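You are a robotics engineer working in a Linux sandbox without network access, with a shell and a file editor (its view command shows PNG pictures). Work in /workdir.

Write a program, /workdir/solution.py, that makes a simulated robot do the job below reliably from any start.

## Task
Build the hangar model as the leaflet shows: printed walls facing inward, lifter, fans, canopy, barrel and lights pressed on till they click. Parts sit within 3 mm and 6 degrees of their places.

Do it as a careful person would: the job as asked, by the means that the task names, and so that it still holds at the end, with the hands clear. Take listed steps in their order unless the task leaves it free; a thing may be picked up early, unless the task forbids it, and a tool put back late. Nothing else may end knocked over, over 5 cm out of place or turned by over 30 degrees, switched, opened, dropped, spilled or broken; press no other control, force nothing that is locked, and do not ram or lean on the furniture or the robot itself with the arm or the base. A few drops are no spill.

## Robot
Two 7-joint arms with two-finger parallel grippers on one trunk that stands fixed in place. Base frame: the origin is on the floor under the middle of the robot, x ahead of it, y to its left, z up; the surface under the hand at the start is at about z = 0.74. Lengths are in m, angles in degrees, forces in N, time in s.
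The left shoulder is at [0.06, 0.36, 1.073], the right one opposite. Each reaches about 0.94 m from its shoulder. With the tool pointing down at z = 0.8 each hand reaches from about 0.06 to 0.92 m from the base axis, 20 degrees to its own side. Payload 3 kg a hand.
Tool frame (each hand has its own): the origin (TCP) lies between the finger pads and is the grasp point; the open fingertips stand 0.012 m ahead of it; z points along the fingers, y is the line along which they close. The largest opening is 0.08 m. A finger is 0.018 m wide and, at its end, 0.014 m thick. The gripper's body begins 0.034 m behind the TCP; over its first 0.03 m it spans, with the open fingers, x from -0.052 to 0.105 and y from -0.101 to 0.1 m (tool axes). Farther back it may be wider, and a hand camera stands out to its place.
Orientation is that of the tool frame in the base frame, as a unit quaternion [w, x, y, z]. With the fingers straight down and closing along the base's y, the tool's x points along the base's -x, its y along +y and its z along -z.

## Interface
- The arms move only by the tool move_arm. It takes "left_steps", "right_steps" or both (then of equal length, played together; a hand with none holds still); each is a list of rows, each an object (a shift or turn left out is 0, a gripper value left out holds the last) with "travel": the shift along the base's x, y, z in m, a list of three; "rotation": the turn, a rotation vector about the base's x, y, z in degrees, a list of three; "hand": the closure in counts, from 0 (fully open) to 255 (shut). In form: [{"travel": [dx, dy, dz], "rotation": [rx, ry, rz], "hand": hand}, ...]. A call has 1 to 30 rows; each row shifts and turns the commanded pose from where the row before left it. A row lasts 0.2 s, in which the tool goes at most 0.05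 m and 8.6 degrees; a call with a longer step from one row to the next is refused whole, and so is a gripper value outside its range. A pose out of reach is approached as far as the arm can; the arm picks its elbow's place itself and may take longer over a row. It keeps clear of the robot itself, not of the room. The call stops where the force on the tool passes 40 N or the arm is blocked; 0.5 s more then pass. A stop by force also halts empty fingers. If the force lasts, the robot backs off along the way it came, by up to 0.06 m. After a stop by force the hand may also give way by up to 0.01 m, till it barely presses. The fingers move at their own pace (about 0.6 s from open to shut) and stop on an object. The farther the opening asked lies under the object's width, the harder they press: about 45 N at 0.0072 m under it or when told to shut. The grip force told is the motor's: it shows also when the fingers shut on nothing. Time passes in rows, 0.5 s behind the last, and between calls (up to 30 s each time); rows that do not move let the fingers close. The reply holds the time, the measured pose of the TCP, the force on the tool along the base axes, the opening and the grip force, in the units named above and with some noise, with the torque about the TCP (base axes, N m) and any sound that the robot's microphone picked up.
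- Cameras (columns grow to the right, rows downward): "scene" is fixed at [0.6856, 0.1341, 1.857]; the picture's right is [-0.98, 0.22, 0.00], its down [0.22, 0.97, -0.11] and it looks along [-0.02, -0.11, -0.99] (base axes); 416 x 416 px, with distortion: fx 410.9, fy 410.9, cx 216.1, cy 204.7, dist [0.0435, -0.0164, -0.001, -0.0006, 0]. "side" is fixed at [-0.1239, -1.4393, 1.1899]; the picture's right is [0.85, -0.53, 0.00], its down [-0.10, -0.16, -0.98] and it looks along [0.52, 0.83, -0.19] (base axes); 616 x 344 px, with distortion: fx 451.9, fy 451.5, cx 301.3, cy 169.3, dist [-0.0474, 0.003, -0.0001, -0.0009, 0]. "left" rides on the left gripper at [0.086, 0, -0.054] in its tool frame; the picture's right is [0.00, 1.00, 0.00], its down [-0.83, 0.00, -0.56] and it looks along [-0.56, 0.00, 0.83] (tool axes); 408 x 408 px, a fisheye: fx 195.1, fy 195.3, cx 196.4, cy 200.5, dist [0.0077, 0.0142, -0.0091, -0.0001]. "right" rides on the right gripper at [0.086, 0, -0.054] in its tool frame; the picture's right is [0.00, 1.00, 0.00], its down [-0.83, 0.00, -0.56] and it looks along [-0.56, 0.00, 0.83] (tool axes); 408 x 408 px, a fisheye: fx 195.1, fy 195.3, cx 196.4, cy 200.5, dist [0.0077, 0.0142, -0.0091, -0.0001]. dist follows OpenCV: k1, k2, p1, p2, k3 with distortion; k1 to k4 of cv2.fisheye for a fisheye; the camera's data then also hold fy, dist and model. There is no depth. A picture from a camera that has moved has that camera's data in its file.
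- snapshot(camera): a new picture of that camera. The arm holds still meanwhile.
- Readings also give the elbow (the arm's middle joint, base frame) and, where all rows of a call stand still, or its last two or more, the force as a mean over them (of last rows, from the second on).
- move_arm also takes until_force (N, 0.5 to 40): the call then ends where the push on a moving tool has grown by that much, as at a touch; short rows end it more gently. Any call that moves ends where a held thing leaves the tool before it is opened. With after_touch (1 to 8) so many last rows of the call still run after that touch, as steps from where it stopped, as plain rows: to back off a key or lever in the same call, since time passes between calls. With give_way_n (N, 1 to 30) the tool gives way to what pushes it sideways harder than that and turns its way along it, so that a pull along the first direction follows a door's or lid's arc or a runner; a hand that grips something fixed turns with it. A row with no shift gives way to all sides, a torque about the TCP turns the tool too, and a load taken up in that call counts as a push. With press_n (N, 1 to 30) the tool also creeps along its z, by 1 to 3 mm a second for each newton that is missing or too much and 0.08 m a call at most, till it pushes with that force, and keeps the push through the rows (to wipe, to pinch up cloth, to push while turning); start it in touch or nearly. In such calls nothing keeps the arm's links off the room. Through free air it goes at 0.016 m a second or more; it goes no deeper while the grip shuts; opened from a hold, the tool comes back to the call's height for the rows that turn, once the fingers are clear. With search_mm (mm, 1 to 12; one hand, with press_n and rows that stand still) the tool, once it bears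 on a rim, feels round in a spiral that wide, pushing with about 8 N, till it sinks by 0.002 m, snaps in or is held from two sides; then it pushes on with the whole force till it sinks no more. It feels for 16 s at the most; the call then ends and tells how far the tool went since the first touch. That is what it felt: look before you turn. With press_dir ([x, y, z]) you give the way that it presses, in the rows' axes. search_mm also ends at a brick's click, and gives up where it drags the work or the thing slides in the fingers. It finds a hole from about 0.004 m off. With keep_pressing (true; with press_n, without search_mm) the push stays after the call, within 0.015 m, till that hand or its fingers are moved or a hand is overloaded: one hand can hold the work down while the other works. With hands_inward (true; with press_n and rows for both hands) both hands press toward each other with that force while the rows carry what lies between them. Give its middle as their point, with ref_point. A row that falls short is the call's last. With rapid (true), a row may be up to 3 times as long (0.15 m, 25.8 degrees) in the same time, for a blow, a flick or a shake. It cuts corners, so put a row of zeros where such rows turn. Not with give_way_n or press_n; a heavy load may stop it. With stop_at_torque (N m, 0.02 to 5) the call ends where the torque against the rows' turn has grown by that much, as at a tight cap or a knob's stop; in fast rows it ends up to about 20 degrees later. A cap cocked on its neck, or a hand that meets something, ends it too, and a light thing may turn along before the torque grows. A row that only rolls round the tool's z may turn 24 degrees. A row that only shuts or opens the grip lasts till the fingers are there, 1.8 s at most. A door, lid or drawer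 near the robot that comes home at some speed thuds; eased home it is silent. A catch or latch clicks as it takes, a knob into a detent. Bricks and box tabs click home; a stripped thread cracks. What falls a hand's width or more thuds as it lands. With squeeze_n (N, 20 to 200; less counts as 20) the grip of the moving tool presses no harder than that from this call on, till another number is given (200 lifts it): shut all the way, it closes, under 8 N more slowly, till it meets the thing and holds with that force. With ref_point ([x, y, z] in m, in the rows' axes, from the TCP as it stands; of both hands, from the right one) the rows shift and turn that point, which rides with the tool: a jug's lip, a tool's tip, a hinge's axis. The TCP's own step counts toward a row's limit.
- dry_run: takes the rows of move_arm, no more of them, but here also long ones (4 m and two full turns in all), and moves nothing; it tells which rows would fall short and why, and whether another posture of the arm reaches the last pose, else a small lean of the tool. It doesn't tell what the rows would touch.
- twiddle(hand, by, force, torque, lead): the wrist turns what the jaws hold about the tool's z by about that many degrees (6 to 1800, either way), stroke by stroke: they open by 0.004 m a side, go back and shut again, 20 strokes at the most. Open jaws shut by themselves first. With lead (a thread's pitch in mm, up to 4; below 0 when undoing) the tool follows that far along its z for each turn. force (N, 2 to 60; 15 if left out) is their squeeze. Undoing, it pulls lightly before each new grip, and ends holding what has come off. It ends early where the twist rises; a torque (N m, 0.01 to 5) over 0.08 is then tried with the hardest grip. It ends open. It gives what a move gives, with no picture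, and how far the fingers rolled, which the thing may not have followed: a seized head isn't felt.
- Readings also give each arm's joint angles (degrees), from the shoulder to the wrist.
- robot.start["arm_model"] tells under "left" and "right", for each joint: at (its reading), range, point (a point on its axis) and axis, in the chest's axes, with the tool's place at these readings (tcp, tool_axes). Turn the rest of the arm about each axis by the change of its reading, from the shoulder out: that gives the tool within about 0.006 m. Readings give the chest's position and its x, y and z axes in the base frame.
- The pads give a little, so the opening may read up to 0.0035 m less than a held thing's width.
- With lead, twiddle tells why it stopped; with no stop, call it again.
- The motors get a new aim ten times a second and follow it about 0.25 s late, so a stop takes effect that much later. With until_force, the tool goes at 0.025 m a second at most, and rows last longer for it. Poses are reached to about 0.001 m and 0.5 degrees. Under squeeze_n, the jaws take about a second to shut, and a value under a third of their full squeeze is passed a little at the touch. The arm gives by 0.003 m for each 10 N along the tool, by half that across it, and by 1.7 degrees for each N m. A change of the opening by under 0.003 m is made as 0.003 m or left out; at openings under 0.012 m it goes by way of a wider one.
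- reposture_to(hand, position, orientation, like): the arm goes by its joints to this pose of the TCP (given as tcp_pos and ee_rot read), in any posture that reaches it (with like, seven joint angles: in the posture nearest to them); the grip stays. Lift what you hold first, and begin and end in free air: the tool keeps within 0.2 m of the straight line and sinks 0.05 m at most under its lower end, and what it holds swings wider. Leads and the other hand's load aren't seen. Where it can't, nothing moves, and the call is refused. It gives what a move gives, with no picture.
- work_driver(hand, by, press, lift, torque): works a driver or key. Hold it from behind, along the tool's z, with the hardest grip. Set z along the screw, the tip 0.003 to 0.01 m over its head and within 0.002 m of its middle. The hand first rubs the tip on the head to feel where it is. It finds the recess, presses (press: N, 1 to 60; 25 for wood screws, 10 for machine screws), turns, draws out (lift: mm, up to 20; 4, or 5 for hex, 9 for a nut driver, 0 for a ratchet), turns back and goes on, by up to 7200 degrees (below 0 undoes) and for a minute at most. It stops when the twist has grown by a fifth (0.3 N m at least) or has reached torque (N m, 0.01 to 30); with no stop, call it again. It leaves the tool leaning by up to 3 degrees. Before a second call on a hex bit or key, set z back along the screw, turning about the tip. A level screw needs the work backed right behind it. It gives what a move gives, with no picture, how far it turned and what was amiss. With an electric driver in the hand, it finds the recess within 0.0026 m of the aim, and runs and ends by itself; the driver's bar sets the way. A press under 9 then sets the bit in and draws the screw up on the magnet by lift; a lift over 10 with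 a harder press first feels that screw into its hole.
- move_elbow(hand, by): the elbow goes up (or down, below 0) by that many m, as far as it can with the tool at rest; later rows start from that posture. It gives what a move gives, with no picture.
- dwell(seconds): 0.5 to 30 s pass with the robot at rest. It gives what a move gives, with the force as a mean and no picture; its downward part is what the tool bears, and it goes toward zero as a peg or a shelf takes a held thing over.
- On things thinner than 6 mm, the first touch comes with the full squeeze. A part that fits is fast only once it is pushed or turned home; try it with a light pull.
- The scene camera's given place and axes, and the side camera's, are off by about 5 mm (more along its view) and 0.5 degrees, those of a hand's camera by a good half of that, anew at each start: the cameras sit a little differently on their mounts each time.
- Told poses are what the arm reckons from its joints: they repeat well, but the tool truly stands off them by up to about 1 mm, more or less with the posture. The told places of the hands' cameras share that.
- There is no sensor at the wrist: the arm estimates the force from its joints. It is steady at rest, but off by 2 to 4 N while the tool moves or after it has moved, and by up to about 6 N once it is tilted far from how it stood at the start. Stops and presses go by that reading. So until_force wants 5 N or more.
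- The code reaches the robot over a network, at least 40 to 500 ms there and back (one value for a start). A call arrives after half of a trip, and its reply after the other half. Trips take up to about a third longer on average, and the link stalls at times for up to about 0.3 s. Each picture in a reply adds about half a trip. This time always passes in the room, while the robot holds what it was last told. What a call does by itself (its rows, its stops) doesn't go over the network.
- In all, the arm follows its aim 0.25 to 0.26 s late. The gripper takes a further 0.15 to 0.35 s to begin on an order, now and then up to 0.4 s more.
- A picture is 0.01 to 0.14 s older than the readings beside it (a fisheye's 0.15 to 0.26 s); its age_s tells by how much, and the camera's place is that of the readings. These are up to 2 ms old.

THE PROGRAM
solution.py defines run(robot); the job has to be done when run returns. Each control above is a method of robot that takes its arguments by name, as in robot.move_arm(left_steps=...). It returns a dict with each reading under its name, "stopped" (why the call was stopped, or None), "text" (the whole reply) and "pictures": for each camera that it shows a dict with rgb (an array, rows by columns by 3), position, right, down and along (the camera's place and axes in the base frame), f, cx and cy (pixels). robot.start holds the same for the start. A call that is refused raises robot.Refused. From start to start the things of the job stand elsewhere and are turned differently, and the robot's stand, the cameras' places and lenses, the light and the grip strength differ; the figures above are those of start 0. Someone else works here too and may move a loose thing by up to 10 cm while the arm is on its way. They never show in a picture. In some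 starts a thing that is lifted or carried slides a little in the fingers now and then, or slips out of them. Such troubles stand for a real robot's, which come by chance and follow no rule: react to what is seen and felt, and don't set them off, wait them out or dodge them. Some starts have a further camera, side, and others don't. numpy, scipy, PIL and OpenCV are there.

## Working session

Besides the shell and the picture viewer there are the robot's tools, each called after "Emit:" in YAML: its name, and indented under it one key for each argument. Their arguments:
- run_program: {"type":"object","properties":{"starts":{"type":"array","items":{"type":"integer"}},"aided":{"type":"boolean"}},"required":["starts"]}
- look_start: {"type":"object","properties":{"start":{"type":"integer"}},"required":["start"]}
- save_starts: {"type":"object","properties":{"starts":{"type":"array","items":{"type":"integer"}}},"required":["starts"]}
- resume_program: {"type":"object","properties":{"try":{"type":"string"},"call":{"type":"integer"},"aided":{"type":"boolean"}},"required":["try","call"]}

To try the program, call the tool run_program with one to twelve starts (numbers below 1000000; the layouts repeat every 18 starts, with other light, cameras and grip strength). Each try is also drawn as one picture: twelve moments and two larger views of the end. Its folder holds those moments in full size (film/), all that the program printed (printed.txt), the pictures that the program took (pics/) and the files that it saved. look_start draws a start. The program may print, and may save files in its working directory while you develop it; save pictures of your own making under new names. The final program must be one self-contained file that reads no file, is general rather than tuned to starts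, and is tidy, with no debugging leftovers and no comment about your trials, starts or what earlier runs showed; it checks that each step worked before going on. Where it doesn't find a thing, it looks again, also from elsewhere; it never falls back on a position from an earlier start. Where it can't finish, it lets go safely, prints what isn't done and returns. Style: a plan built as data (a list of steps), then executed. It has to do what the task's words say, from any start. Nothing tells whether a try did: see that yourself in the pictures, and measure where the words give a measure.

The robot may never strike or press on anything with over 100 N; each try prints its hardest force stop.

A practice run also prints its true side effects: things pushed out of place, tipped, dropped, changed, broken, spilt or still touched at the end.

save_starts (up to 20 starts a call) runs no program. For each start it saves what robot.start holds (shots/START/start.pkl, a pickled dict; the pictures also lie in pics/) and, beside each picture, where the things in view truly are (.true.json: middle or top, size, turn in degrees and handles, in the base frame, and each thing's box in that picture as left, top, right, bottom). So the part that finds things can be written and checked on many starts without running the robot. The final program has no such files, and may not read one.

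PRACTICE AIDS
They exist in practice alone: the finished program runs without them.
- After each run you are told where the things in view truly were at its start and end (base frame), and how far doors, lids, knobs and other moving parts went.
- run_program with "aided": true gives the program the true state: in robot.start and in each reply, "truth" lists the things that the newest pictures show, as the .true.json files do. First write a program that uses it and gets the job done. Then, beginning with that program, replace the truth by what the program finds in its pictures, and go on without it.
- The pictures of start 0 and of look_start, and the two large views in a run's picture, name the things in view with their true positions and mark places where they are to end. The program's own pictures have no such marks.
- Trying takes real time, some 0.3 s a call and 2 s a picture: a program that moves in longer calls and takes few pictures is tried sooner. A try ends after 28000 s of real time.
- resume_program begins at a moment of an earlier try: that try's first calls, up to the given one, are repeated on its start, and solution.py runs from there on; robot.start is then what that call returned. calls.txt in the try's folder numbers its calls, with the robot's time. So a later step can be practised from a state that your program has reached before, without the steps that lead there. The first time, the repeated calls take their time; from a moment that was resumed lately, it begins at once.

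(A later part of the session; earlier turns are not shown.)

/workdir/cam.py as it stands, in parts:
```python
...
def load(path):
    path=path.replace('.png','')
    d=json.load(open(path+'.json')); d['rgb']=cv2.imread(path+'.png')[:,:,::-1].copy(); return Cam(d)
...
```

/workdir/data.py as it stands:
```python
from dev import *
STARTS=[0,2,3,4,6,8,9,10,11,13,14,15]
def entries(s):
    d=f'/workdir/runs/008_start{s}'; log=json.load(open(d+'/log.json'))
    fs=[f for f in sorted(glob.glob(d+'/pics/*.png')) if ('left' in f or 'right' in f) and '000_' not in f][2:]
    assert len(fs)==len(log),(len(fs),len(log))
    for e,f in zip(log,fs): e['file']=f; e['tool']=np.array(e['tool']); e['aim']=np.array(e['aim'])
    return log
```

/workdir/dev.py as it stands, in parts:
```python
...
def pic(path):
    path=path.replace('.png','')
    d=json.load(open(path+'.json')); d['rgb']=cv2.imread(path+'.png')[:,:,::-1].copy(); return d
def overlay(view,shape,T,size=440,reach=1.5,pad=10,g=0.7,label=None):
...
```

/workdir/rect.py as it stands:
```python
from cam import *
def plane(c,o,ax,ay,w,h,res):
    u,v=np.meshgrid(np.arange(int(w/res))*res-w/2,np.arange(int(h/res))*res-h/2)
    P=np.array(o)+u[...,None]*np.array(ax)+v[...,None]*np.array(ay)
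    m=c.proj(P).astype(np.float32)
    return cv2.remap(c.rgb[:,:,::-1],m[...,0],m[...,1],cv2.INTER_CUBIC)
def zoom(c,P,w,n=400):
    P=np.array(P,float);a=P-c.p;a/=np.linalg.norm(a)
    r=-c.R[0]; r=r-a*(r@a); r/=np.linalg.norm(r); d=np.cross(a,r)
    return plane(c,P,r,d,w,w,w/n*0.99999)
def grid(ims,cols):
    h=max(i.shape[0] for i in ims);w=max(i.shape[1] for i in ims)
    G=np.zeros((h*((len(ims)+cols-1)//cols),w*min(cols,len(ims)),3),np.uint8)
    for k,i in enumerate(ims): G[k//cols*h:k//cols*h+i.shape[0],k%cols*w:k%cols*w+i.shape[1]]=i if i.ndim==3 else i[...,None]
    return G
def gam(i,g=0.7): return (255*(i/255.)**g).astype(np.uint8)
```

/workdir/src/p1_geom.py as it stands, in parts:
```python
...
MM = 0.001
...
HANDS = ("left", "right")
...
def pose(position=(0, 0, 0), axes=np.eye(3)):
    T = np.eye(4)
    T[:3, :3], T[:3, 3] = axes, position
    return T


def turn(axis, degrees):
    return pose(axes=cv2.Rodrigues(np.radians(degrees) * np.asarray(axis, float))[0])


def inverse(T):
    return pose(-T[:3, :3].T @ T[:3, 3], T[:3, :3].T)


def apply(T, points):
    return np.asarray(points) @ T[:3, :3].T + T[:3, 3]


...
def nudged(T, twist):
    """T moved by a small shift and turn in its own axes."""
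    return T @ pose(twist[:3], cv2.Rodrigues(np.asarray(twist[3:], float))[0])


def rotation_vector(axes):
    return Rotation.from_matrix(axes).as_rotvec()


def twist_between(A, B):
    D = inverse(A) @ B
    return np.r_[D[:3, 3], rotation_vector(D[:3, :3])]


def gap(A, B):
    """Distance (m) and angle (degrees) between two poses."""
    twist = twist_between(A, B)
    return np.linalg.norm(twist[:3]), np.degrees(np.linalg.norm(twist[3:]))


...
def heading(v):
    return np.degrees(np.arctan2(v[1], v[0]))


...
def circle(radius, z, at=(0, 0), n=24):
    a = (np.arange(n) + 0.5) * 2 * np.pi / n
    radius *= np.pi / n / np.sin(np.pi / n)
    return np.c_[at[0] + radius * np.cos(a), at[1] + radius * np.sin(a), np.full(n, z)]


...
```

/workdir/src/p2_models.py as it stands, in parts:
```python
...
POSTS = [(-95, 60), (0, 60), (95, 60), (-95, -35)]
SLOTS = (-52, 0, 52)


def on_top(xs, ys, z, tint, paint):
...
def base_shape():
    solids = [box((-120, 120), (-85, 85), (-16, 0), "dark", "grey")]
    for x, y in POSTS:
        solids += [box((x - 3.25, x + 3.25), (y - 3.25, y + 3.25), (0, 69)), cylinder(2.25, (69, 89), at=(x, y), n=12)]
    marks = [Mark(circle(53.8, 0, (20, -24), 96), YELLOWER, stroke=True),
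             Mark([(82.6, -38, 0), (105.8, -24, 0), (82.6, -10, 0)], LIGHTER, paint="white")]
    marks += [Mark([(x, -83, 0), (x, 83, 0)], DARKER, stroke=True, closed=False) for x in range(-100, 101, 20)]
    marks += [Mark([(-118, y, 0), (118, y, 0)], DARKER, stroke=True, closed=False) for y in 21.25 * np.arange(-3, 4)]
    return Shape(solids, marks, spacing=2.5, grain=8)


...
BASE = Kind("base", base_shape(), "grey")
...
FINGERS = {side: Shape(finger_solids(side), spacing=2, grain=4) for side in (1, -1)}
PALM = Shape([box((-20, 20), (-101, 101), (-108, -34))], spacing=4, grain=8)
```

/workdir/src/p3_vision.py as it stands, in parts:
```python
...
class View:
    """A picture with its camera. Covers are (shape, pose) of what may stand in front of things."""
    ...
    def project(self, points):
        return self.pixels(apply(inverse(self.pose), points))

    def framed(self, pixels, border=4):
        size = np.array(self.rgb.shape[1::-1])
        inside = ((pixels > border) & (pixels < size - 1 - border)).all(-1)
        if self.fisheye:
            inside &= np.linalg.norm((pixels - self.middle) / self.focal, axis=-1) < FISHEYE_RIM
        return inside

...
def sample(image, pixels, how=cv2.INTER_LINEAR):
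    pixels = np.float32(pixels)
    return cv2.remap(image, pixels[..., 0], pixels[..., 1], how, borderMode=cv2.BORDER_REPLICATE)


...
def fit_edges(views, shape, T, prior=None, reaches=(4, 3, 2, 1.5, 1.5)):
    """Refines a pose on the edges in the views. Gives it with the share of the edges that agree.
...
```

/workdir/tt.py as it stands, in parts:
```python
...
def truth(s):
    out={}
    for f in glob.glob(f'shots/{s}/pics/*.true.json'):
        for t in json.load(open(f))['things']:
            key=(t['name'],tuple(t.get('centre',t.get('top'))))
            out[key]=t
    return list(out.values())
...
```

View /workdir/v/a.png

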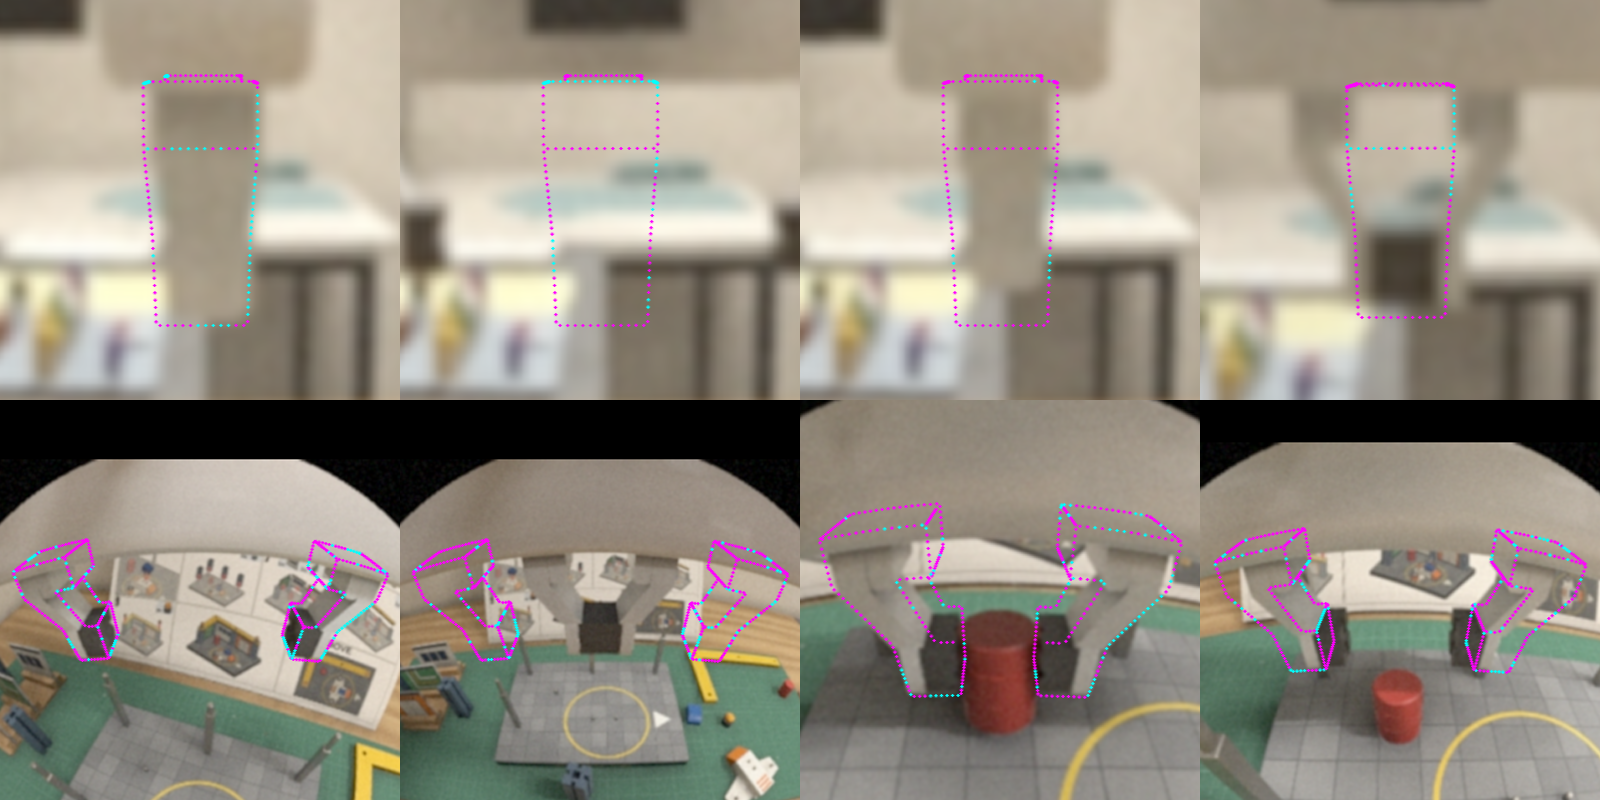

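```bash
cd /workdir; cat > src/p4_find.py <<'E'


# ---------------------------------------------------------------- finding the base

TABLE_Z = 0.74
PLATE_Z = TABLE_Z + 0.026


def ground_grid(xs, ys, z, cell):
    x, y = np.meshgrid(np.arange(*xs, cell), np.arange(*ys, cell), indexing="ij")
    return np.stack([x, y, np.full(x.shape, z)], -1)


def level_at(z, slack=1 * MM, lean=0.003):
    return lambda T: np.r_[(T[2, 3] - z) / slack, T[2, :2] / lean]


def find_base(view):
    """Finds the plate by its yellow ring and white arrow. Gives its pose, or None."""
    cell, eye = 1.5 * MM, view.pose[:3, 3]
    grid = ground_grid(eye[0] + np.array([-0.4, 0.4]), eye[1] + np.array([-0.4, 0.4]), PLATE_Z, cell)
    flat = np.log(sample(view.rgb, view.project(grid)) + 8)
    yellow = flat @ np.float32([0.5, 0.5, -1])
    lines = np.clip(cv2.GaussianBlur(yellow, (0, 0), 1) - cv2.GaussianBlur(yellow, (0, 0), 4), -0.04, 0.04)
    ring = cv2.circle(np.zeros((81, 81), np.float32), (40, 40), round(RING_RADIUS * MM / cell), 1, 1)
    centre = grid.reshape(-1, 3)[cv2.filter2D(lines, -1, ring).argmax()]
    yaws = np.arange(360.0)
    guesses = [pose(centre) @ turn(Z, yaw) @ pose(-np.r_[RING_CENTRE, 0] * MM) for yaw in yaws]
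    arrow = np.array([(87, -32, 0), (87, -16, 0), (90, -24, 0), (98, -24, 0), (88, -46, 0), (88, -2, 0)]) * MM
    white = np.log(sample(view.rgb, view.project(np.array([apply(T, arrow) for T in guesses]))).min(-1) + 8)
    guess = guesses[(white @ [1, 1, 1, 1, -2, -2]).argmax()]
    T, share = fit_edges([view], BASE.shape, guess, level_at(PLATE_Z, 3 * MM, 0.01), (6, 4, 3, 2, 1.5, 1.5))
    return T if share > BASE_SHARE else None


BASE_SHARE = 0.2


def calibrate(views, base):
    """The camera's true place on its mount, from views of the plate. Gives it with the plate's pose."""
    fits = [fit_edges([view], BASE.shape, base, reaches=(8, 6, 4, 3, 2, 1.5, 1.5)) for view in views]
    seen = [(view.told, inverse(view.pose) @ T) for view, (T, share) in zip(views, fits) if share > BASE_SHARE]
    if len(seen) < 4:
        return None

    def residuals(x):
        correction, T = nudged(np.eye(4), x[:6]), nudged(base, x[6:])
        misses = [twist_between(T, told @ correction @ plate) / np.repeat([0.4 * MM, 0.002], 3) for told, plate in seen]
        return np.concatenate(misses + [x[:6] / np.repeat([4 * MM, 0.008], 3), level_at(PLATE_Z)(T)])

    best = least_squares(residuals, np.zeros(12), x_scale=MM, loss="soft_l1", f_scale=2)
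    return (nudged(np.eye(4), best.x[:6]), nudged(base, best.x[6:])) if np.abs(best.fun).max() < 6 else None
E
python3 - <<'E'
s=open('/workdir/src/p2_models.py').read()
s=s.replace('SLOTS = (-52, 0, 52)\n','SLOTS = (-52, 0, 52)\nRING_CENTRE, RING_RADIUS = (20, -24), 53.8\n').replace('circle(53.8, 0, (20, -24), 96)','circle(RING_RADIUS, 0, RING_CENTRE, 96)')
s+='''

def gripper_covers(tool, opening):
    return [(PALM, tool)] + [(shape, tool @ pose(Y * side * opening / 2)) for side, shape in FINGERS.items()]
'''
open('/workdir/src/p2_models.py','w').write(s)
E
cat > t10.py <<'E'
from data import *
import pickle,time
out={}
for s in STARTS:
    E=entries(s)
    for h in HANDS:
        t=time.time()
        def mk(e,C=np.eye(4)):
            v=View(pic(e['file']),C); v.covers=gripper_covers(e['tool'],.08); return v
        sv=[mk(e) for e in E if e['hand']==h and e['tag']=='survey']; cv=[mk(e) for e in E if e['hand']==h and e['tag']=='cal']
        Bs=[find_base(v) for v in sv+cv]
        sh=[fit_edges([v],BASE.shape,B,None,(1.5,))[1] if B is not None else 0 for v,B in zip(sv+cv,Bs)]
        r=calibrate(cv+sv[2:],Bs[4])
        C,B=r; out[s,h]=r
        print(s,h[0],' '.join('%.2f/%.0f'%(a,gap(b,B)[0]*1e3) if b is not None else '-' for a,b in zip(sh,Bs)),'C',(C[:3,3]*1e3).round(1),np.degrees(rotation_vector(C[:3,:3])).round(2),'B',B[:3,3],round(heading(B[:3,0]),2))
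pickle.dump(out,open('v/cal.pkl','wb'))
E
time python3 t10.py
```

```text
0 l 0.26/29 - 0.69/2 0.21/28 0.73/1 0.70/2 0.74/1 0.72/1 - C [ 0.8 -0.2  0.8] [-0.22  0.08 -0.15] B [0.7119 0.0599 0.7661] -90.02
0 r - - 0.62/2 0.23/24 0.72/2 0.70/2 0.74/2 0.70/2 0.66/2 C [-0.1 -1.6  1.8] [-0.23  0.03  0.1 ] B [0.7121 0.0602 0.7653] -89.99
2 l - - - - 0.65/4 0.64/3 0.69/4 0.66/5 - C [ 2.1  0.4 -3.6] [-0.2   0.16 -0.35] B [ 0.6635 -0.0405  0.7658] -89.97
2 r 0.53/6 0.22/741 0.74/6 0.21/26 0.76/5 0.76/6 0.77/5 0.73/6 0.69/6 C [1.6 1.5 5. ] [-0.07 -0.03  0.03] B [ 0.6635 -0.0404  0.7659] -89.88
3 l - - 0.52/5 - 0.59/4 0.57/4 0.59/4 0.55/4 - C [1.7 2.4 0.2] [-0.05  0.47  0.19] B [ 0.7125 -0.0396  0.7659] -89.97
3 r - - 0.52/2 - 0.59/1 0.58/2 0.61/1 0.55/2 0.52/1 C [-0.2  1.2  0.4] [0.04 0.28 0.22] B [ 0.7129 -0.0393  0.7654] -89.93
4 l - - - - 0.67/5 0.64/5 0.68/5 0.65/5 - C [-2.1  3.1  0.8] [-0.26  0.09 -0.27] B [ 0.6628 -0.0396  0.7661] -89.98
4 r 0.40/3 - 0.54/3 - 0.55/4 0.55/3 0.55/4 0.53/4 0.50/4 C [ 3.2 -0.1 -2. ] [ 0.02 -0.04 -0.24] B [ 0.6626 -0.0402  0.7656] -89.96
6 l 0.27/37 - 0.66/4 0.21/33 0.69/5 0.68/4 0.71/5 0.70/5 - C [ 0.1 -2.8  1.8] [ 0.33  0.3  -0.05] B [0.7129 0.0593 0.7658] -89.98
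6 r - - 0.54/6 0.21/30 0.62/6 0.63/6 0.66/6 0.63/6 0.56/6 C [ 3.8  1.6 -4.6] [ 0.03 -0.06 -0.19] B [0.713  0.0594 0.7654] -90.01
8 l - - 0.70/2 0.21/27 0.74/3 0.71/2 0.76/2 0.74/2 - C [ 0.2 -2.2 -0.4] [-0.01 -0.14 -0.04] B [0.6625 0.0096 0.7661] -90.0
8 r 0.21/27 - 0.57/4 - 0.61/3 0.57/3 0.62/3 0.58/4 0.54/3 C [ 0.5 -2.  -2.2] [ 0.04  0.13 -0.1 ] B [0.6623 0.0097 0.7659] -90.06
9 l 0.28/26 - 0.77/4 0.22/26 0.78/4 0.75/3 0.78/4 0.79/4 - C [ 1.1  3.1 -0.4] [-0.11  0.15 -0.05] B [0.7143 0.0603 0.7665] -89.98
9 r - - 0.50/1 - 0.59/2 0.57/2 0.59/2 0.55/2 0.53/3 C [ 1.   0.  -2.2] [-0.11 -0.1  -0.27] B [0.713  0.061  0.7655] -89.98
10 l - - 0.59/8 0.30/44 0.68/6 0.67/7 0.66/5 0.66/6 - C [-1.1  1.6  5.1] [-0.33  0.47 -0.28] B [ 0.6624 -0.0901  0.766 ] -90.04
10 r 0.47/4 0.23/727 0.69/6 - 0.70/6 0.68/6 0.69/7 0.64/6 0.60/6 C [ 3.2  1.1 -5.6] [ 0.05 -0.23 -0.18] B [ 0.662  -0.0893  0.7652] -89.83
11 l - - 0.69/2 0.21/29 0.74/1 0.73/1 0.75/2 0.75/1 - C [ 0.3 -0.1 -0.7] [ 0.25 -0.03 -0.16] B [ 0.6627 -0.0391  0.7653] -89.92
11 r 0.22/27 - 0.64/6 - 0.67/5 0.64/6 0.68/5 0.66/6 0.59/5 C [-1.5  0.7 -5.5] [-0.14  0.22 -0.31] B [ 0.6623 -0.0389  0.7659] -89.78Traceback (most recent call last):
  File "/workdir/t10.py", line 14, in <module>
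    C,B=r; out[s,h]=r
    ^^^
TypeError: cannot unpack non-iterable NoneType object

real	0m43.546s
user	0m43.164s
sys	0m0.738s
```

```bash
cd /workdir; cat > t11.py <<'E'
from data import *
ims=[]
for s,ks in ((13,(4,5,6,7)),(2,(2,8))):
  E=[e for e in entries(s) if e['hand']=='left']
  for k in ks:
    e=E[k]; v=View(pic(e['file'])); v.covers=gripper_covers(e['tool'],.08)
    B=find_base(v); T0=pose({13:(.763,.01,.766),2:(.663,-.04,.766)}[s])@turn(Z,-90)
    T,sh=fit_edges([v],BASE.shape,T0,reaches=(8,6,4,3,2,1.5,1.5))
    print(s,k,None if B is None else gap(B,T0),sh,gap(T,T0)); ims.append(overlay(v,BASE.shape,T,440))
cv2.imwrite('v/a.png',grid(ims,3))
E
python3 t11.py
```

```text
13 4 (np.float64(0.0017115507023593623), np.float64(0.3122423091292226)) 0.5457196195170593 (np.float64(0.0017127487958765164), np.float64(0.3146770487549702))
13 5 (np.float64(0.0011703760464629787), np.float64(0.2976064191060564)) 0.5185233111341891 (np.float64(0.0011694079601572123), np.float64(0.29779174616532506))
13 6 (np.float64(0.003407367168151801), np.float64(0.2702285559028513)) 0.565013848189505 (np.float64(0.003406188998563327), np.float64(0.2710598717475873))
13 7 (np.float64(0.002799509377661182), np.float64(0.3592028721726687)) 0.54877016843168 (np.float64(0.002802400766511561), np.float64(0.36120420879990545))
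2 2 None 0.6077139270723056 (np.float64(0.005158066692375291), np.float64(0.4327675388031233))
2 8 None 0.5970920861942439 (np.float64(0.00557459529341841), np.float64(0.3233747609566339))
```

View /workdir/v/a.png

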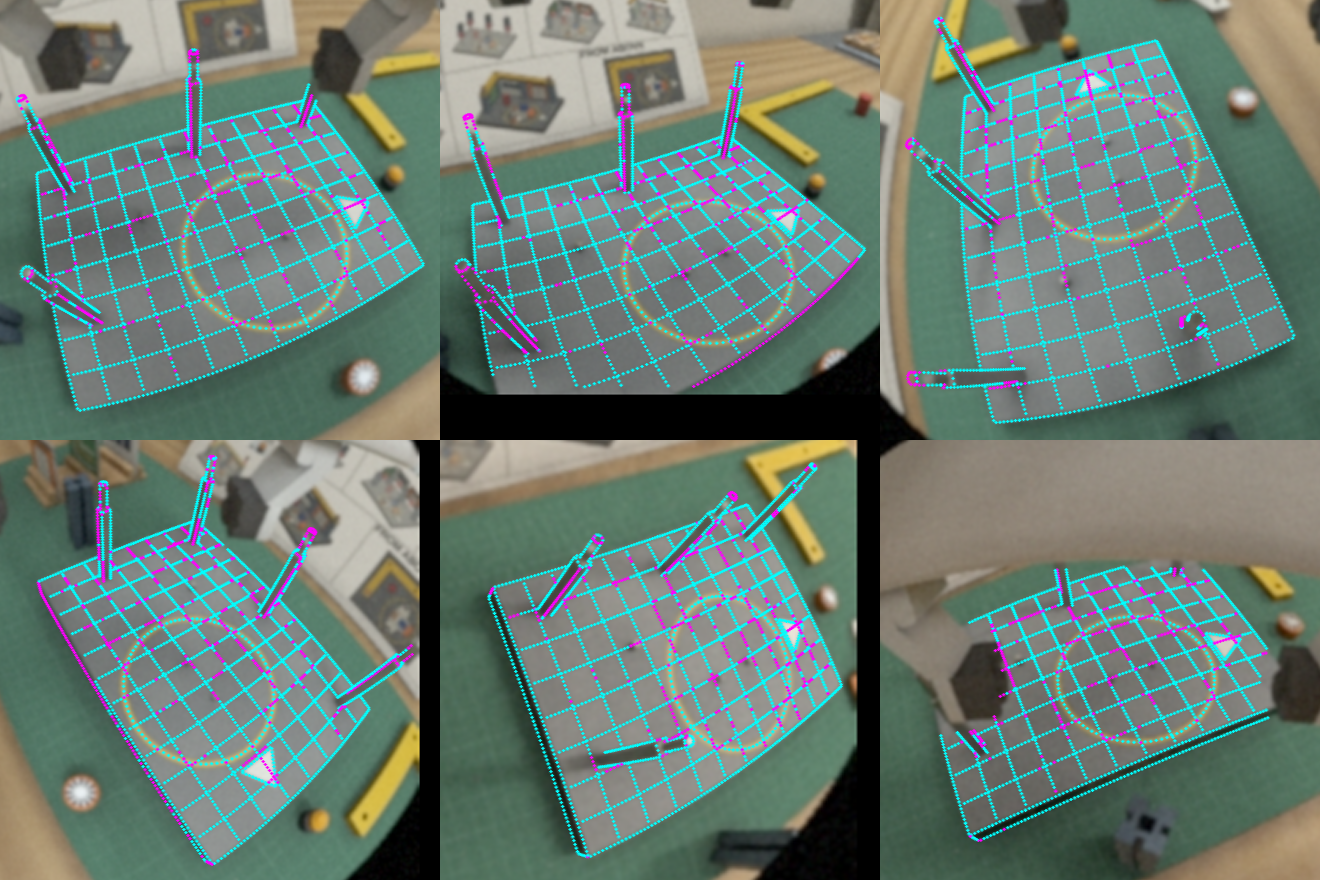

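```bash
cd /workdir; python3 - <<'E'
s=open('/workdir/src/p4_find.py').read()
a=s.index('def find_base'); b=s.index('def calibrate')
s=s[:a]+'''def peaks(image, spacing, count):
    """Flat indices of the highest local maxima above zero."""
    tops = np.flatnonzero((image >= cv2.dilate(image, np.ones((2 * spacing + 1,) * 2))) & (image > 0))
    return tops[np.argsort(-image.ravel()[tops])[:count]]


def find_base(view):
    """Finds the plate by its yellow ring and white arrow. Gives its pose, or None."""
    cell, eye = 1.5 * MM, view.pose[:3, 3]
    grid = ground_grid(eye[0] + np.array([-0.4, 0.4]), eye[1] + np.array([-0.4, 0.4]), PLATE_Z, cell)
    pixels = view.project(grid)
    yellow = np.log(sample(view.rgb, pixels) + 30) @ np.float32([0.5, 0.5, -1])
    lines = np.clip(cv2.GaussianBlur(yellow, (0, 0), 1) - cv2.GaussianBlur(yellow, (0, 0), 5), -0.05, 0.05)
    ring = cv2.circle(np.zeros((81, 81), np.float32), (40, 40), round(RING_RADIUS * MM / cell), 1, 1)
    arrow = np.array([(88, -29, 0), (88, -19, 0), (92, -24, 0), (97, -24, 0), (92, -41, 0), (92, -7, 0)]) * MM
    for centre in grid.reshape(-1, 3)[peaks(cv2.filter2D(lines * view.framed(pixels), -1, ring), 10, 3)]:
        guesses = [pose(centre) @ turn(Z, yaw) @ pose(-np.r_[RING_CENTRE, 0] * MM) for yaw in range(360)]
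        white = np.log(sample(view.rgb, view.project(np.array([apply(T, arrow) for T in guesses]))).min(-1) + 30)
        T, _ = fit_edges([view], BASE.shape, guesses[(white @ [1, 1, 1, 1, -2, -2]).argmax()],
                         level_at(PLATE_Z, 1 * MM, 0.001), (6, 4, 3))
        T, share = fit_edges([view], BASE.shape, T)
        if share > BASE_SHARE:
            return T
    return None


BASE_SHARE = 0.36


'''+s[b:]
open('/workdir/src/p4_find.py','w').write(s)
E
time python3 t10.py | cut -c1-170
```

```text
0 l - - 0.69/2 - 0.73/1 0.70/2 0.74/1 0.72/1 0.69/2 C [ 0.8 -0.2  0.8] [-0.22  0.08 -0.15] B [0.7119 0.0599 0.7661] -90.02
0 r - - 0.62/2 - 0.72/2 0.70/2 0.74/2 0.70/2 0.66/2 C [-0.1 -1.6  1.8] [-0.23  0.03  0.1 ] B [0.7121 0.0602 0.7653] -89.99
2 l - - 0.61/5 0.56/6 0.65/4 0.64/3 0.69/4 0.66/5 0.60/5 C [ 2.1  0.4 -3.6] [-0.2   0.16 -0.35] B [ 0.6635 -0.0405  0.7658] -89.97
2 r 0.53/6 - 0.74/6 - 0.76/5 0.76/6 0.77/5 0.73/6 0.69/6 C [1.6 1.5 5. ] [-0.07 -0.03  0.03] B [ 0.6635 -0.0404  0.7659] -89.88
3 l - - 0.52/5 - 0.59/4 0.57/4 0.59/4 0.55/4 0.55/4 C [1.7 2.4 0.2] [-0.05  0.47  0.2 ] B [ 0.7125 -0.0396  0.7659] -89.97
3 r 0.40/3 - 0.52/2 0.45/2 0.59/1 0.58/2 0.61/1 0.55/2 0.52/1 C [-0.2  1.2  0.4] [0.04 0.28 0.22] B [ 0.7129 -0.0393  0.7654] -89.93
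4 l - - 0.63/6 0.55/5 0.67/5 0.64/5 0.68/5 0.65/5 0.62/4 C [-2.1  3.1  0.8] [-0.26  0.09 -0.27] B [ 0.6628 -0.0396  0.7661] -89.98
4 r 0.40/3 - 0.54/3 0.47/4 0.55/4 0.55/3 0.55/4 0.53/4 0.50/4 C [ 3.2 -0.1 -2. ] [ 0.02 -0.04 -0.24] B [ 0.6626 -0.0402  0.7656] -89.96
6 l - - 0.66/4 - 0.69/5 0.68/4 0.71/5 0.70/5 0.67/5 C [ 0.1 -2.8  1.8] [ 0.33  0.3  -0.05] B [0.7129 0.0593 0.7658] -89.98
6 r - - 0.54/6 - 0.62/6 0.63/6 0.66/6 0.63/6 0.56/6 C [ 3.8  1.6 -4.6] [ 0.03 -0.06 -0.19] B [0.713  0.0594 0.7654] -90.01
8 l - - 0.70/2 - 0.74/3 0.71/2 0.76/2 0.74/2 - C [ 0.2 -2.2 -0.4] [-0.01 -0.14 -0.04] B [0.6625 0.0096 0.7661] -90.0
8 r - - 0.57/4 0.47/4 0.61/3 0.57/3 0.62/3 0.58/4 0.54/3 C [ 0.5 -2.  -2.2] [ 0.04  0.13 -0.1 ] B [0.6623 0.0097 0.7659] -90.06
9 l - - 0.77/4 - 0.78/4 0.75/3 0.78/4 0.79/4 0.75/4 C [ 1.1  3.1 -0.4] [-0.11  0.15 -0.05] B [0.7143 0.0603 0.7665] -89.98
9 r - - 0.50/1 0.49/2 0.59/2 0.57/2 0.59/2 0.55/2 0.53/3 C [ 1.   0.  -2.2] [-0.11 -0.1  -0.27] B [0.713  0.061  0.7655] -89.97
10 l - - 0.59/8 0.53/8 0.68/6 0.67/7 0.66/5 0.66/6 0.62/6 C [-1.1  1.6  5.1] [-0.33  0.47 -0.28] B [ 0.6624 -0.0901  0.766 ] -90.04
10 r 0.47/4 - 0.69/6 - 0.71/6 0.68/6 0.69/7 0.64/6 0.60/6 C [ 3.2  1.1 -5.6] [ 0.05 -0.23 -0.18] B [ 0.662  -0.0893  0.7652] -89.83
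11 l - - 0.69/2 - 0.74/1 0.73/1 0.76/2 0.75/1 0.73/1 C [ 0.3 -0.1 -0.7] [ 0.25 -0.03 -0.16] B [ 0.6627 -0.0391  0.7653] -89.93
11 r 0.44/7 - 0.64/6 - 0.67/5 0.64/6 0.68/5 0.66/6 0.59/5 C [-1.5  0.7 -5.5] [-0.14  0.22 -0.31] B [ 0.6623 -0.0389  0.7659] -89.78Traceback (most recent call last):
  File "/workdir/t10.py", line 14, in <module>
    C,B=r; out[s,h]=r
    ^^^
TypeError: cannot unpack non-iterable NoneType object

real	1m5.017s
user	1m4.746s
sys	0m0.732s
```

```bash
cd /workdir; cat > t11.py <<'E'
from data import *
import dev
ls=dev.least_squares
def spy(*a,**k):
    r=ls(*a,**k); print((r.fun[:-9].reshape(-1,6)*np.repeat([.4,.115],3)).round(2)); return r
dev.least_squares=spy
for s,h,p in ((13,'left',(.763,.01)),(13,'right',(.763,.01)),(11,'right',(.663,-.04))):
    E=[e for e in entries(s) if e['hand']==h][2:9]
    vs=[View(pic(e['file'])) for e in E]
    for v,e in zip(vs,E): v.covers=gripper_covers(e['tool'],.08); print(np.round(gap(e['tool'],e['aim']),4),(inverse(e['tool'])@v.told)[:3,3],e['joints'],pic(e['file'])['age_s'])
    calibrate(vs,pose(p+(.766,))@turn(Z,-90))
E
python3 t11.py; python3 - <<'E'
import pickle
d=pickle.load(open('/workdir/shots/0/start.pkl','rb'))
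for h in ('left','right'): print(d['arm_model'][h])
E
```

```text
[0.0007 0.265 ] [ 0.0867  0.0003 -0.0545] [15.3, 35.6, 3.4, 83.8, -2.2, 60.5, 4.1] 0.157
[0.0003 0.265 ] [ 0.0869  0.0005 -0.0546] [20.0, 3.6, 7.5, 132.0, -0.6, 44.2, 13.1] 0.162
[0.0011 0.3523] [ 0.0868  0.0006 -0.0547] [21.8, 54.3, 5.7, 60.3, -5.5, 65.7, 7.6] 0.186
[0.0006 0.1694] [ 0.0864  0.0007 -0.055 ] [19.9, 38.8, 5.5, 94.6, -8.8, 16.9, 6.1] 0.157
[0.0006 0.1695] [ 0.0869 -0.0007 -0.0547] [8.6, 44.3, 24.4, 82.4, -19.8, 57.6, -72.5] 0.163
[0.0012 0.2752] [ 0.0856  0.0007 -0.0548] [32.0, 39.8, -5.6, 85.9, 4.5, 54.7, 85.2] 0.179
[0.002  0.1381] [ 0.0875  0.0007 -0.0544] [22.3, 47.1, 9.7, 71.0, -5.3, 82.3, 6.7] 0.184
[[ 2.56  1.65 -2.89  0.37 -0.75 -0.23]
 [ 1.1   0.78 -1.48  0.26 -0.35 -0.04]
 [-0.39 -0.23  0.32 -0.04  0.06  0.02]
 [-0.61 -0.3   0.28 -0.21  0.16  0.07]
 [-0.17 -0.01  0.41 -0.05  0.06  0.05]
 [-0.02 -0.4   0.04 -0.09  0.04 -0.02]
 [-0.44 -0.49  0.69 -0.    0.11  0.09]]
[0.0002 0.173 ] [ 0.0862  0.0008 -0.0539] [15.6, 35.8, 3.0, 83.3, -1.9, 61.1, 4.0] 0.173
[0.0008 0.1757] [ 0.0864  0.0009 -0.0538] [20.4, 3.7, 7.1, 131.8, -0.5, 44.6, 12.9] 0.188
[0.0007 0.3237] [ 0.0865  0.0008 -0.0537] [23.3, 57.4, 5.8, 54.8, -5.2, 68.1, 8.7] 0.199
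[0.0004 0.0749] [ 0.0864  0.0009 -0.054 ] [22.0, 40.1, 4.7, 92.1, -9.7, 18.2, 8.2] 0.203
[0.0009 0.1695] [ 0.0853 -0.     -0.0541] [10.9, 45.9, 24.0, 79.4, -19.9, 58.8, -71.3] 0.185
[0.0012 0.2816] [ 0.0867  0.0001 -0.0543] [33.4, 41.5, -5.8, 83.0, 4.8, 55.7, 86.6] 0.188
[0.0017 0.3485] [ 0.0862  0.0008 -0.0539] [24.1, 49.5, 9.5, 66.6, -5.2, 84.2, 8.2] 0.193
[[-0.25 -0.13  0.24 -0.04  0.04  0.05]
 [-0.32  1.42 -1.61  0.15  0.15  0.05]
 [ 0.1  -0.12  0.33  0.1   0.05 -0.01]
 [ 0.   -0.05 -0.11 -0.13 -0.14 -0.04]
 [ 0.06 -0.01  0.09  0.01  0.04 -0.06]
 [ 0.05 -0.18  0.13 -0.08 -0.04  0.05]
 [ 0.35 -0.23  0.19  0.04 -0.01 -0.04]]
[0.0003 0.3909] [ 0.0866  0.0005 -0.0537] [16.7, 35.5, 1.6, 83.7, -1.1, 60.6, 3.8] 0.175
[0.0005 0.314 ] [ 0.0866  0.0008 -0.0538] [22.1, 3.6, 5.5, 131.9, -0.8, 44.3, 13.4] 0.166
[0.0007 0.1659] [ 0.0868  0.0008 -0.0541] [21.9, 32.7, 5.2, 98.1, -3.5, 49.2, 8.5] 0.173
[0.0014 0.0749] [ 0.0865  0.0007 -0.054 ] [23.1, 23.6, 2.4, 120.4, -9.1, 6.1, 8.9] 0.177
[0.0008 0.2541] [ 0.0856  0.0002 -0.0537] [6.7, 26.6, 23.5, 111.0, -14.3, 45.2, -71.9] 0.197
[0.001  0.2994] [ 0.0866 -0.0003 -0.0537] [33.2, 23.1, -4.1, 114.0, 2.3, 42.7, 87.7] 0.173
[0.0012 0.3167] [ 0.0869  0.0008 -0.0542] [21.6, 28.0, 10.2, 103.4, -2.6, 69.0, 8.1] 0.18
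[[ 0.26 -0.3  -0.36 -0.04  0.17 -0.07]
 [-0.08 -0.23 -0.23  0.03 -0.07  0.02]
 [ 0.04  0.12  0.29  0.02  0.1   0.01]
 [-0.57 -0.08  0.03 -0.15 -0.08  0.03]
 [-0.1   0.05  0.01  0.05 -0.05 -0.03]
 [ 0.18  0.14 -0.17  0.   -0.05  0.03]
 [ 0.19  0.3   0.43  0.09  0.01  0.02]]
{'at': [4.81, -9.56, 4.51, 137.25, 0.96, 52.27, 8.69], 'range': [[-164.0, 164.0], [-99.0, 99.0], [-164.0, 164.0], [6.0, 174.0], [-164.0, 164.0], [-33.0, 179.0], [-209.0, 119.0]], 'point': [[0.06, 0.36, 0.0], [0.06, 0.36, 0.0], [0.0077, 0.3644, 0.3116], [0.0879, 0.3511, 0.3253], [0.4379, 0.2964, 0.1556], [0.4379, 0.2964, 0.1556], [0.5249, 0.2831, 0.0487]], 'axis': [[0.0, 0.0, -1.0], [0.0838, 0.9965, 0.0], [0.1656, -0.0139, -0.9861], [0.1608, 0.9869, 0.0131], [-0.782, 0.1193, 0.6117], [0.1507, 0.9886, -0.0002], [-0.0002, 0.0002, 1.0]], 'slides': [False, False, False, False, False, False, False], 'tcp': [0.525, 0.2831, -0.0513], 'tool_axes': [[-1.0, -0.0004, -0.0002], [-0.0004, 1.0, -0.0002], [0.0002, -0.0002, -1.0]]}
{'at': [8.05, 3.59, 5.44, 126.69, -0.44, 49.7, 13.76], 'range': [[-164.0, 164.0], [-99.0, 99.0], [-164.0, 164.0], [6.0, 174.0], [-164.0, 164.0], [-33.0, 179.0], [-209.0, 119.0]], 'point': [[0.06, -0.36, 0.0], [0.06, -0.36, 0.0], [0.0796, -0.3572, 0.3154], [0.1597, -0.338, 0.3102], [0.4962, -0.2561, 0.125], [0.4962, -0.2561, 0.125], [0.5817, -0.2352, 0.018]], 'axis': [[0.0, 0.0, 1.0], [-0.1401, 0.9901, 0.0], [0.0621, 0.0088, 0.998], [-0.2332, 0.9724, 0.0059], [0.7411, 0.1817, -0.6464], [-0.2381, 0.9712, 0.0001], [0.0005, 0.0002, -1.0]], 'slides': [False, False, False, False, False, False, False], 'tcp': [0.5818, -0.2352, -0.082], 'tool_axes': [[-1.0, -0.0003, -0.0005], [-0.0003, 1.0, 0.0002], [0.0005, 0.0002, -1.0]]}
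```

```bash
cd /workdir; sed -i 's/if np.abs(best.fun).max() < 6 else None/if np.abs(best.fun).mean() < 2 else None/' src/p4_find.py; cat > t10.py <<'E'
from data import *
import pickle,time,tt
out={}; rows=[]
for s in STARTS:
    E=entries(s); c=[t for t in tt.truth(s) if 'holder' in t['name']][0]['centre']; tb=np.array([c[0]-.035,c[1]-.275,.766])
    for h in HANDS:
        es=[e for e in E if e['hand']==h and e['tag']=='cal']; cv=[View(pic(e['file'])) for e in es]
        for v,e in zip(cv,es): v.covers=gripper_covers(e['tool'],.08)
        C,B=out[s,h]=calibrate(cv,find_base(cv[0]))
        A=np.vstack([np.c_[e['tool'][:3,:3],np.eye(3)] for e in es]); b=np.concatenate([v.told[:3,3]-e['tool'][:3,3] for v,e in zip(cv,es)])
        x=np.linalg.lstsq(A,b,rcond=None)[0]
        print(s,h[0],'mount',(x[:3]*1e3).round(1),'d',(x[3:]*1e3).round(2),'res',(np.abs(A@x-b).max()*1e3).round(2),'Berr',((B[:3,3]-tb)*1e3).round(2), 'rot',np.degrees([rotation_vector((inverse(inverse(es[0]['tool'])@cv[0].told)@inverse(e['tool'])@v.told)[:3,:3]) for v,e in zip(cv,es)]).std(0).round(2)); rows.append(np.r_[x[3:],B[:3,3]-tb]*1e3)
rows=np.array(rows)
for k in range(2): print(np.polyfit(rows[:,k],rows[:,3+k],1),rows[:,3+k].std(),(rows[:,3+k]-rows[:,k]).std())
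pickle.dump(out,open('v/cal.pkl','wb'))
E
python3 t10.py | cut -c1-150 | tail -14
```

```text
0 l mount [ 86.3   0.1 -54.3] d [-0.73  0.2   0.35] res 0.24 Berr [-1.11 -0.03  0.1 ] rot [0.08 0.08 0.04]
0 r mount [ 86.3  -0.  -54.5] d [-0.68  0.07 -0.46] res 0.43 Berr [-0.82  0.18 -0.69] rot [0.08 0.06 0.07]
2 l mount [ 86.3   0.1 -54.3] d [ 0.53 -0.47  0.29] res 0.14 Berr [ 0.52 -0.39 -0.1 ] rot [0.04 0.03 0.06]
2 r mount [ 86.4  -0.  -53.8] d [ 0.68 -0.39 -0.04] res 0.36 Berr [ 0.48 -0.31 -0.2 ] rot [0.04 0.02 0.05]
3 l mount [ 86.3   0.1 -53.9] d [-0.11  0.77  0.71] res 0.16 Berr [-0.5   0.44 -0.1 ] rot [0.06 0.03 0.05]
3 r mount [ 86.2  -0.  -54.2] d [-0.09  0.77 -0.39] res 0.26 Berr [-0.06  0.67 -0.67] rot [0.03 0.05 0.03]
4 l mount [ 86.4   0.1 -53.8] d [-0.42  0.32  0.74] res 0.24 Berr [-0.18  0.52  0.11] rot [0.06 0.05 0.02]
4 r mount [ 86.3   0.2 -53.6] d [-0.31  0.17  0.37] res 0.28 Berr [-0.28 -0.16 -0.45] rot [0.04 0.05 0.05]Traceback (most recent call last):
  File "/workdir/t10.py", line 5, in <module>
    E=entries(s); c=[t for t in tt.truth(s) if 'holder' in t['name']][0]['centre']; tb=np.array([c[0]-.035,c[1]-.275,.766])
                    ~~~~~~~~~~~~~~~~~~~~~~~~~~~~~~~~~~~~~~~~~~~~~~~~~^^^
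IndexError: list index out of range
```

```bash
cd /workdir; cat > t10.py <<'E'
from data import *
import pickle,time,tt,dev
ls=dev.least_squares; RES=[]
def spy(*a,**k):
    r=ls(*a,**k); RES.append(r.fun[:-9].reshape(-1,6)*np.repeat([.4,.115],3)); return r
dev.least_squares=spy
out={}; err=[]
for s in STARTS:
    E=entries(s); c=[t for t in tt.truth(s) if 'pipe' in t['name']][0]['centre']; tb=np.array([c[0]-.035,c[1]-.275,.766])
    for h in HANDS:
        es=[e for e in E if e['hand']==h and e['tag']=='cal']; cv=[View(pic(e['file'])) for e in es]
        for v,e in zip(cv,es): v.covers=gripper_covers(e['tool'],.08)
        B0=find_base(cv[0]); C,B=calibrate(cv,B0); err.append(B[:3,3]-tb)
        M=inverse(es[0]['tool'])@cv[0].told
        for v,e in zip(cv,es): v.pose=v.told=e['tool']@M
        C,B=calibrate(cv,B0); err.append(B[:3,3]-tb); out[s,h]=(M@C,B)
for k in (0,1): print(np.vstack(RES[k::2]).std(0).round(3),(np.array(err[k::2])*1e3).mean(0).round(2),(np.array(err[k::2])*1e3).std(0).round(2))
pickle.dump(out,open('v/cal.pkl','wb'))
E
python3 t10.py
```

```text
[0.12  0.142 0.187 0.073 0.052 0.034] [-0.15  0.28 -0.21] [0.54 0.73 0.43]
[0.152 0.172 0.172 0.071 0.048 0.045] [ 0.05  0.16 -0.25] [0.31 0.47 0.4 ]
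```

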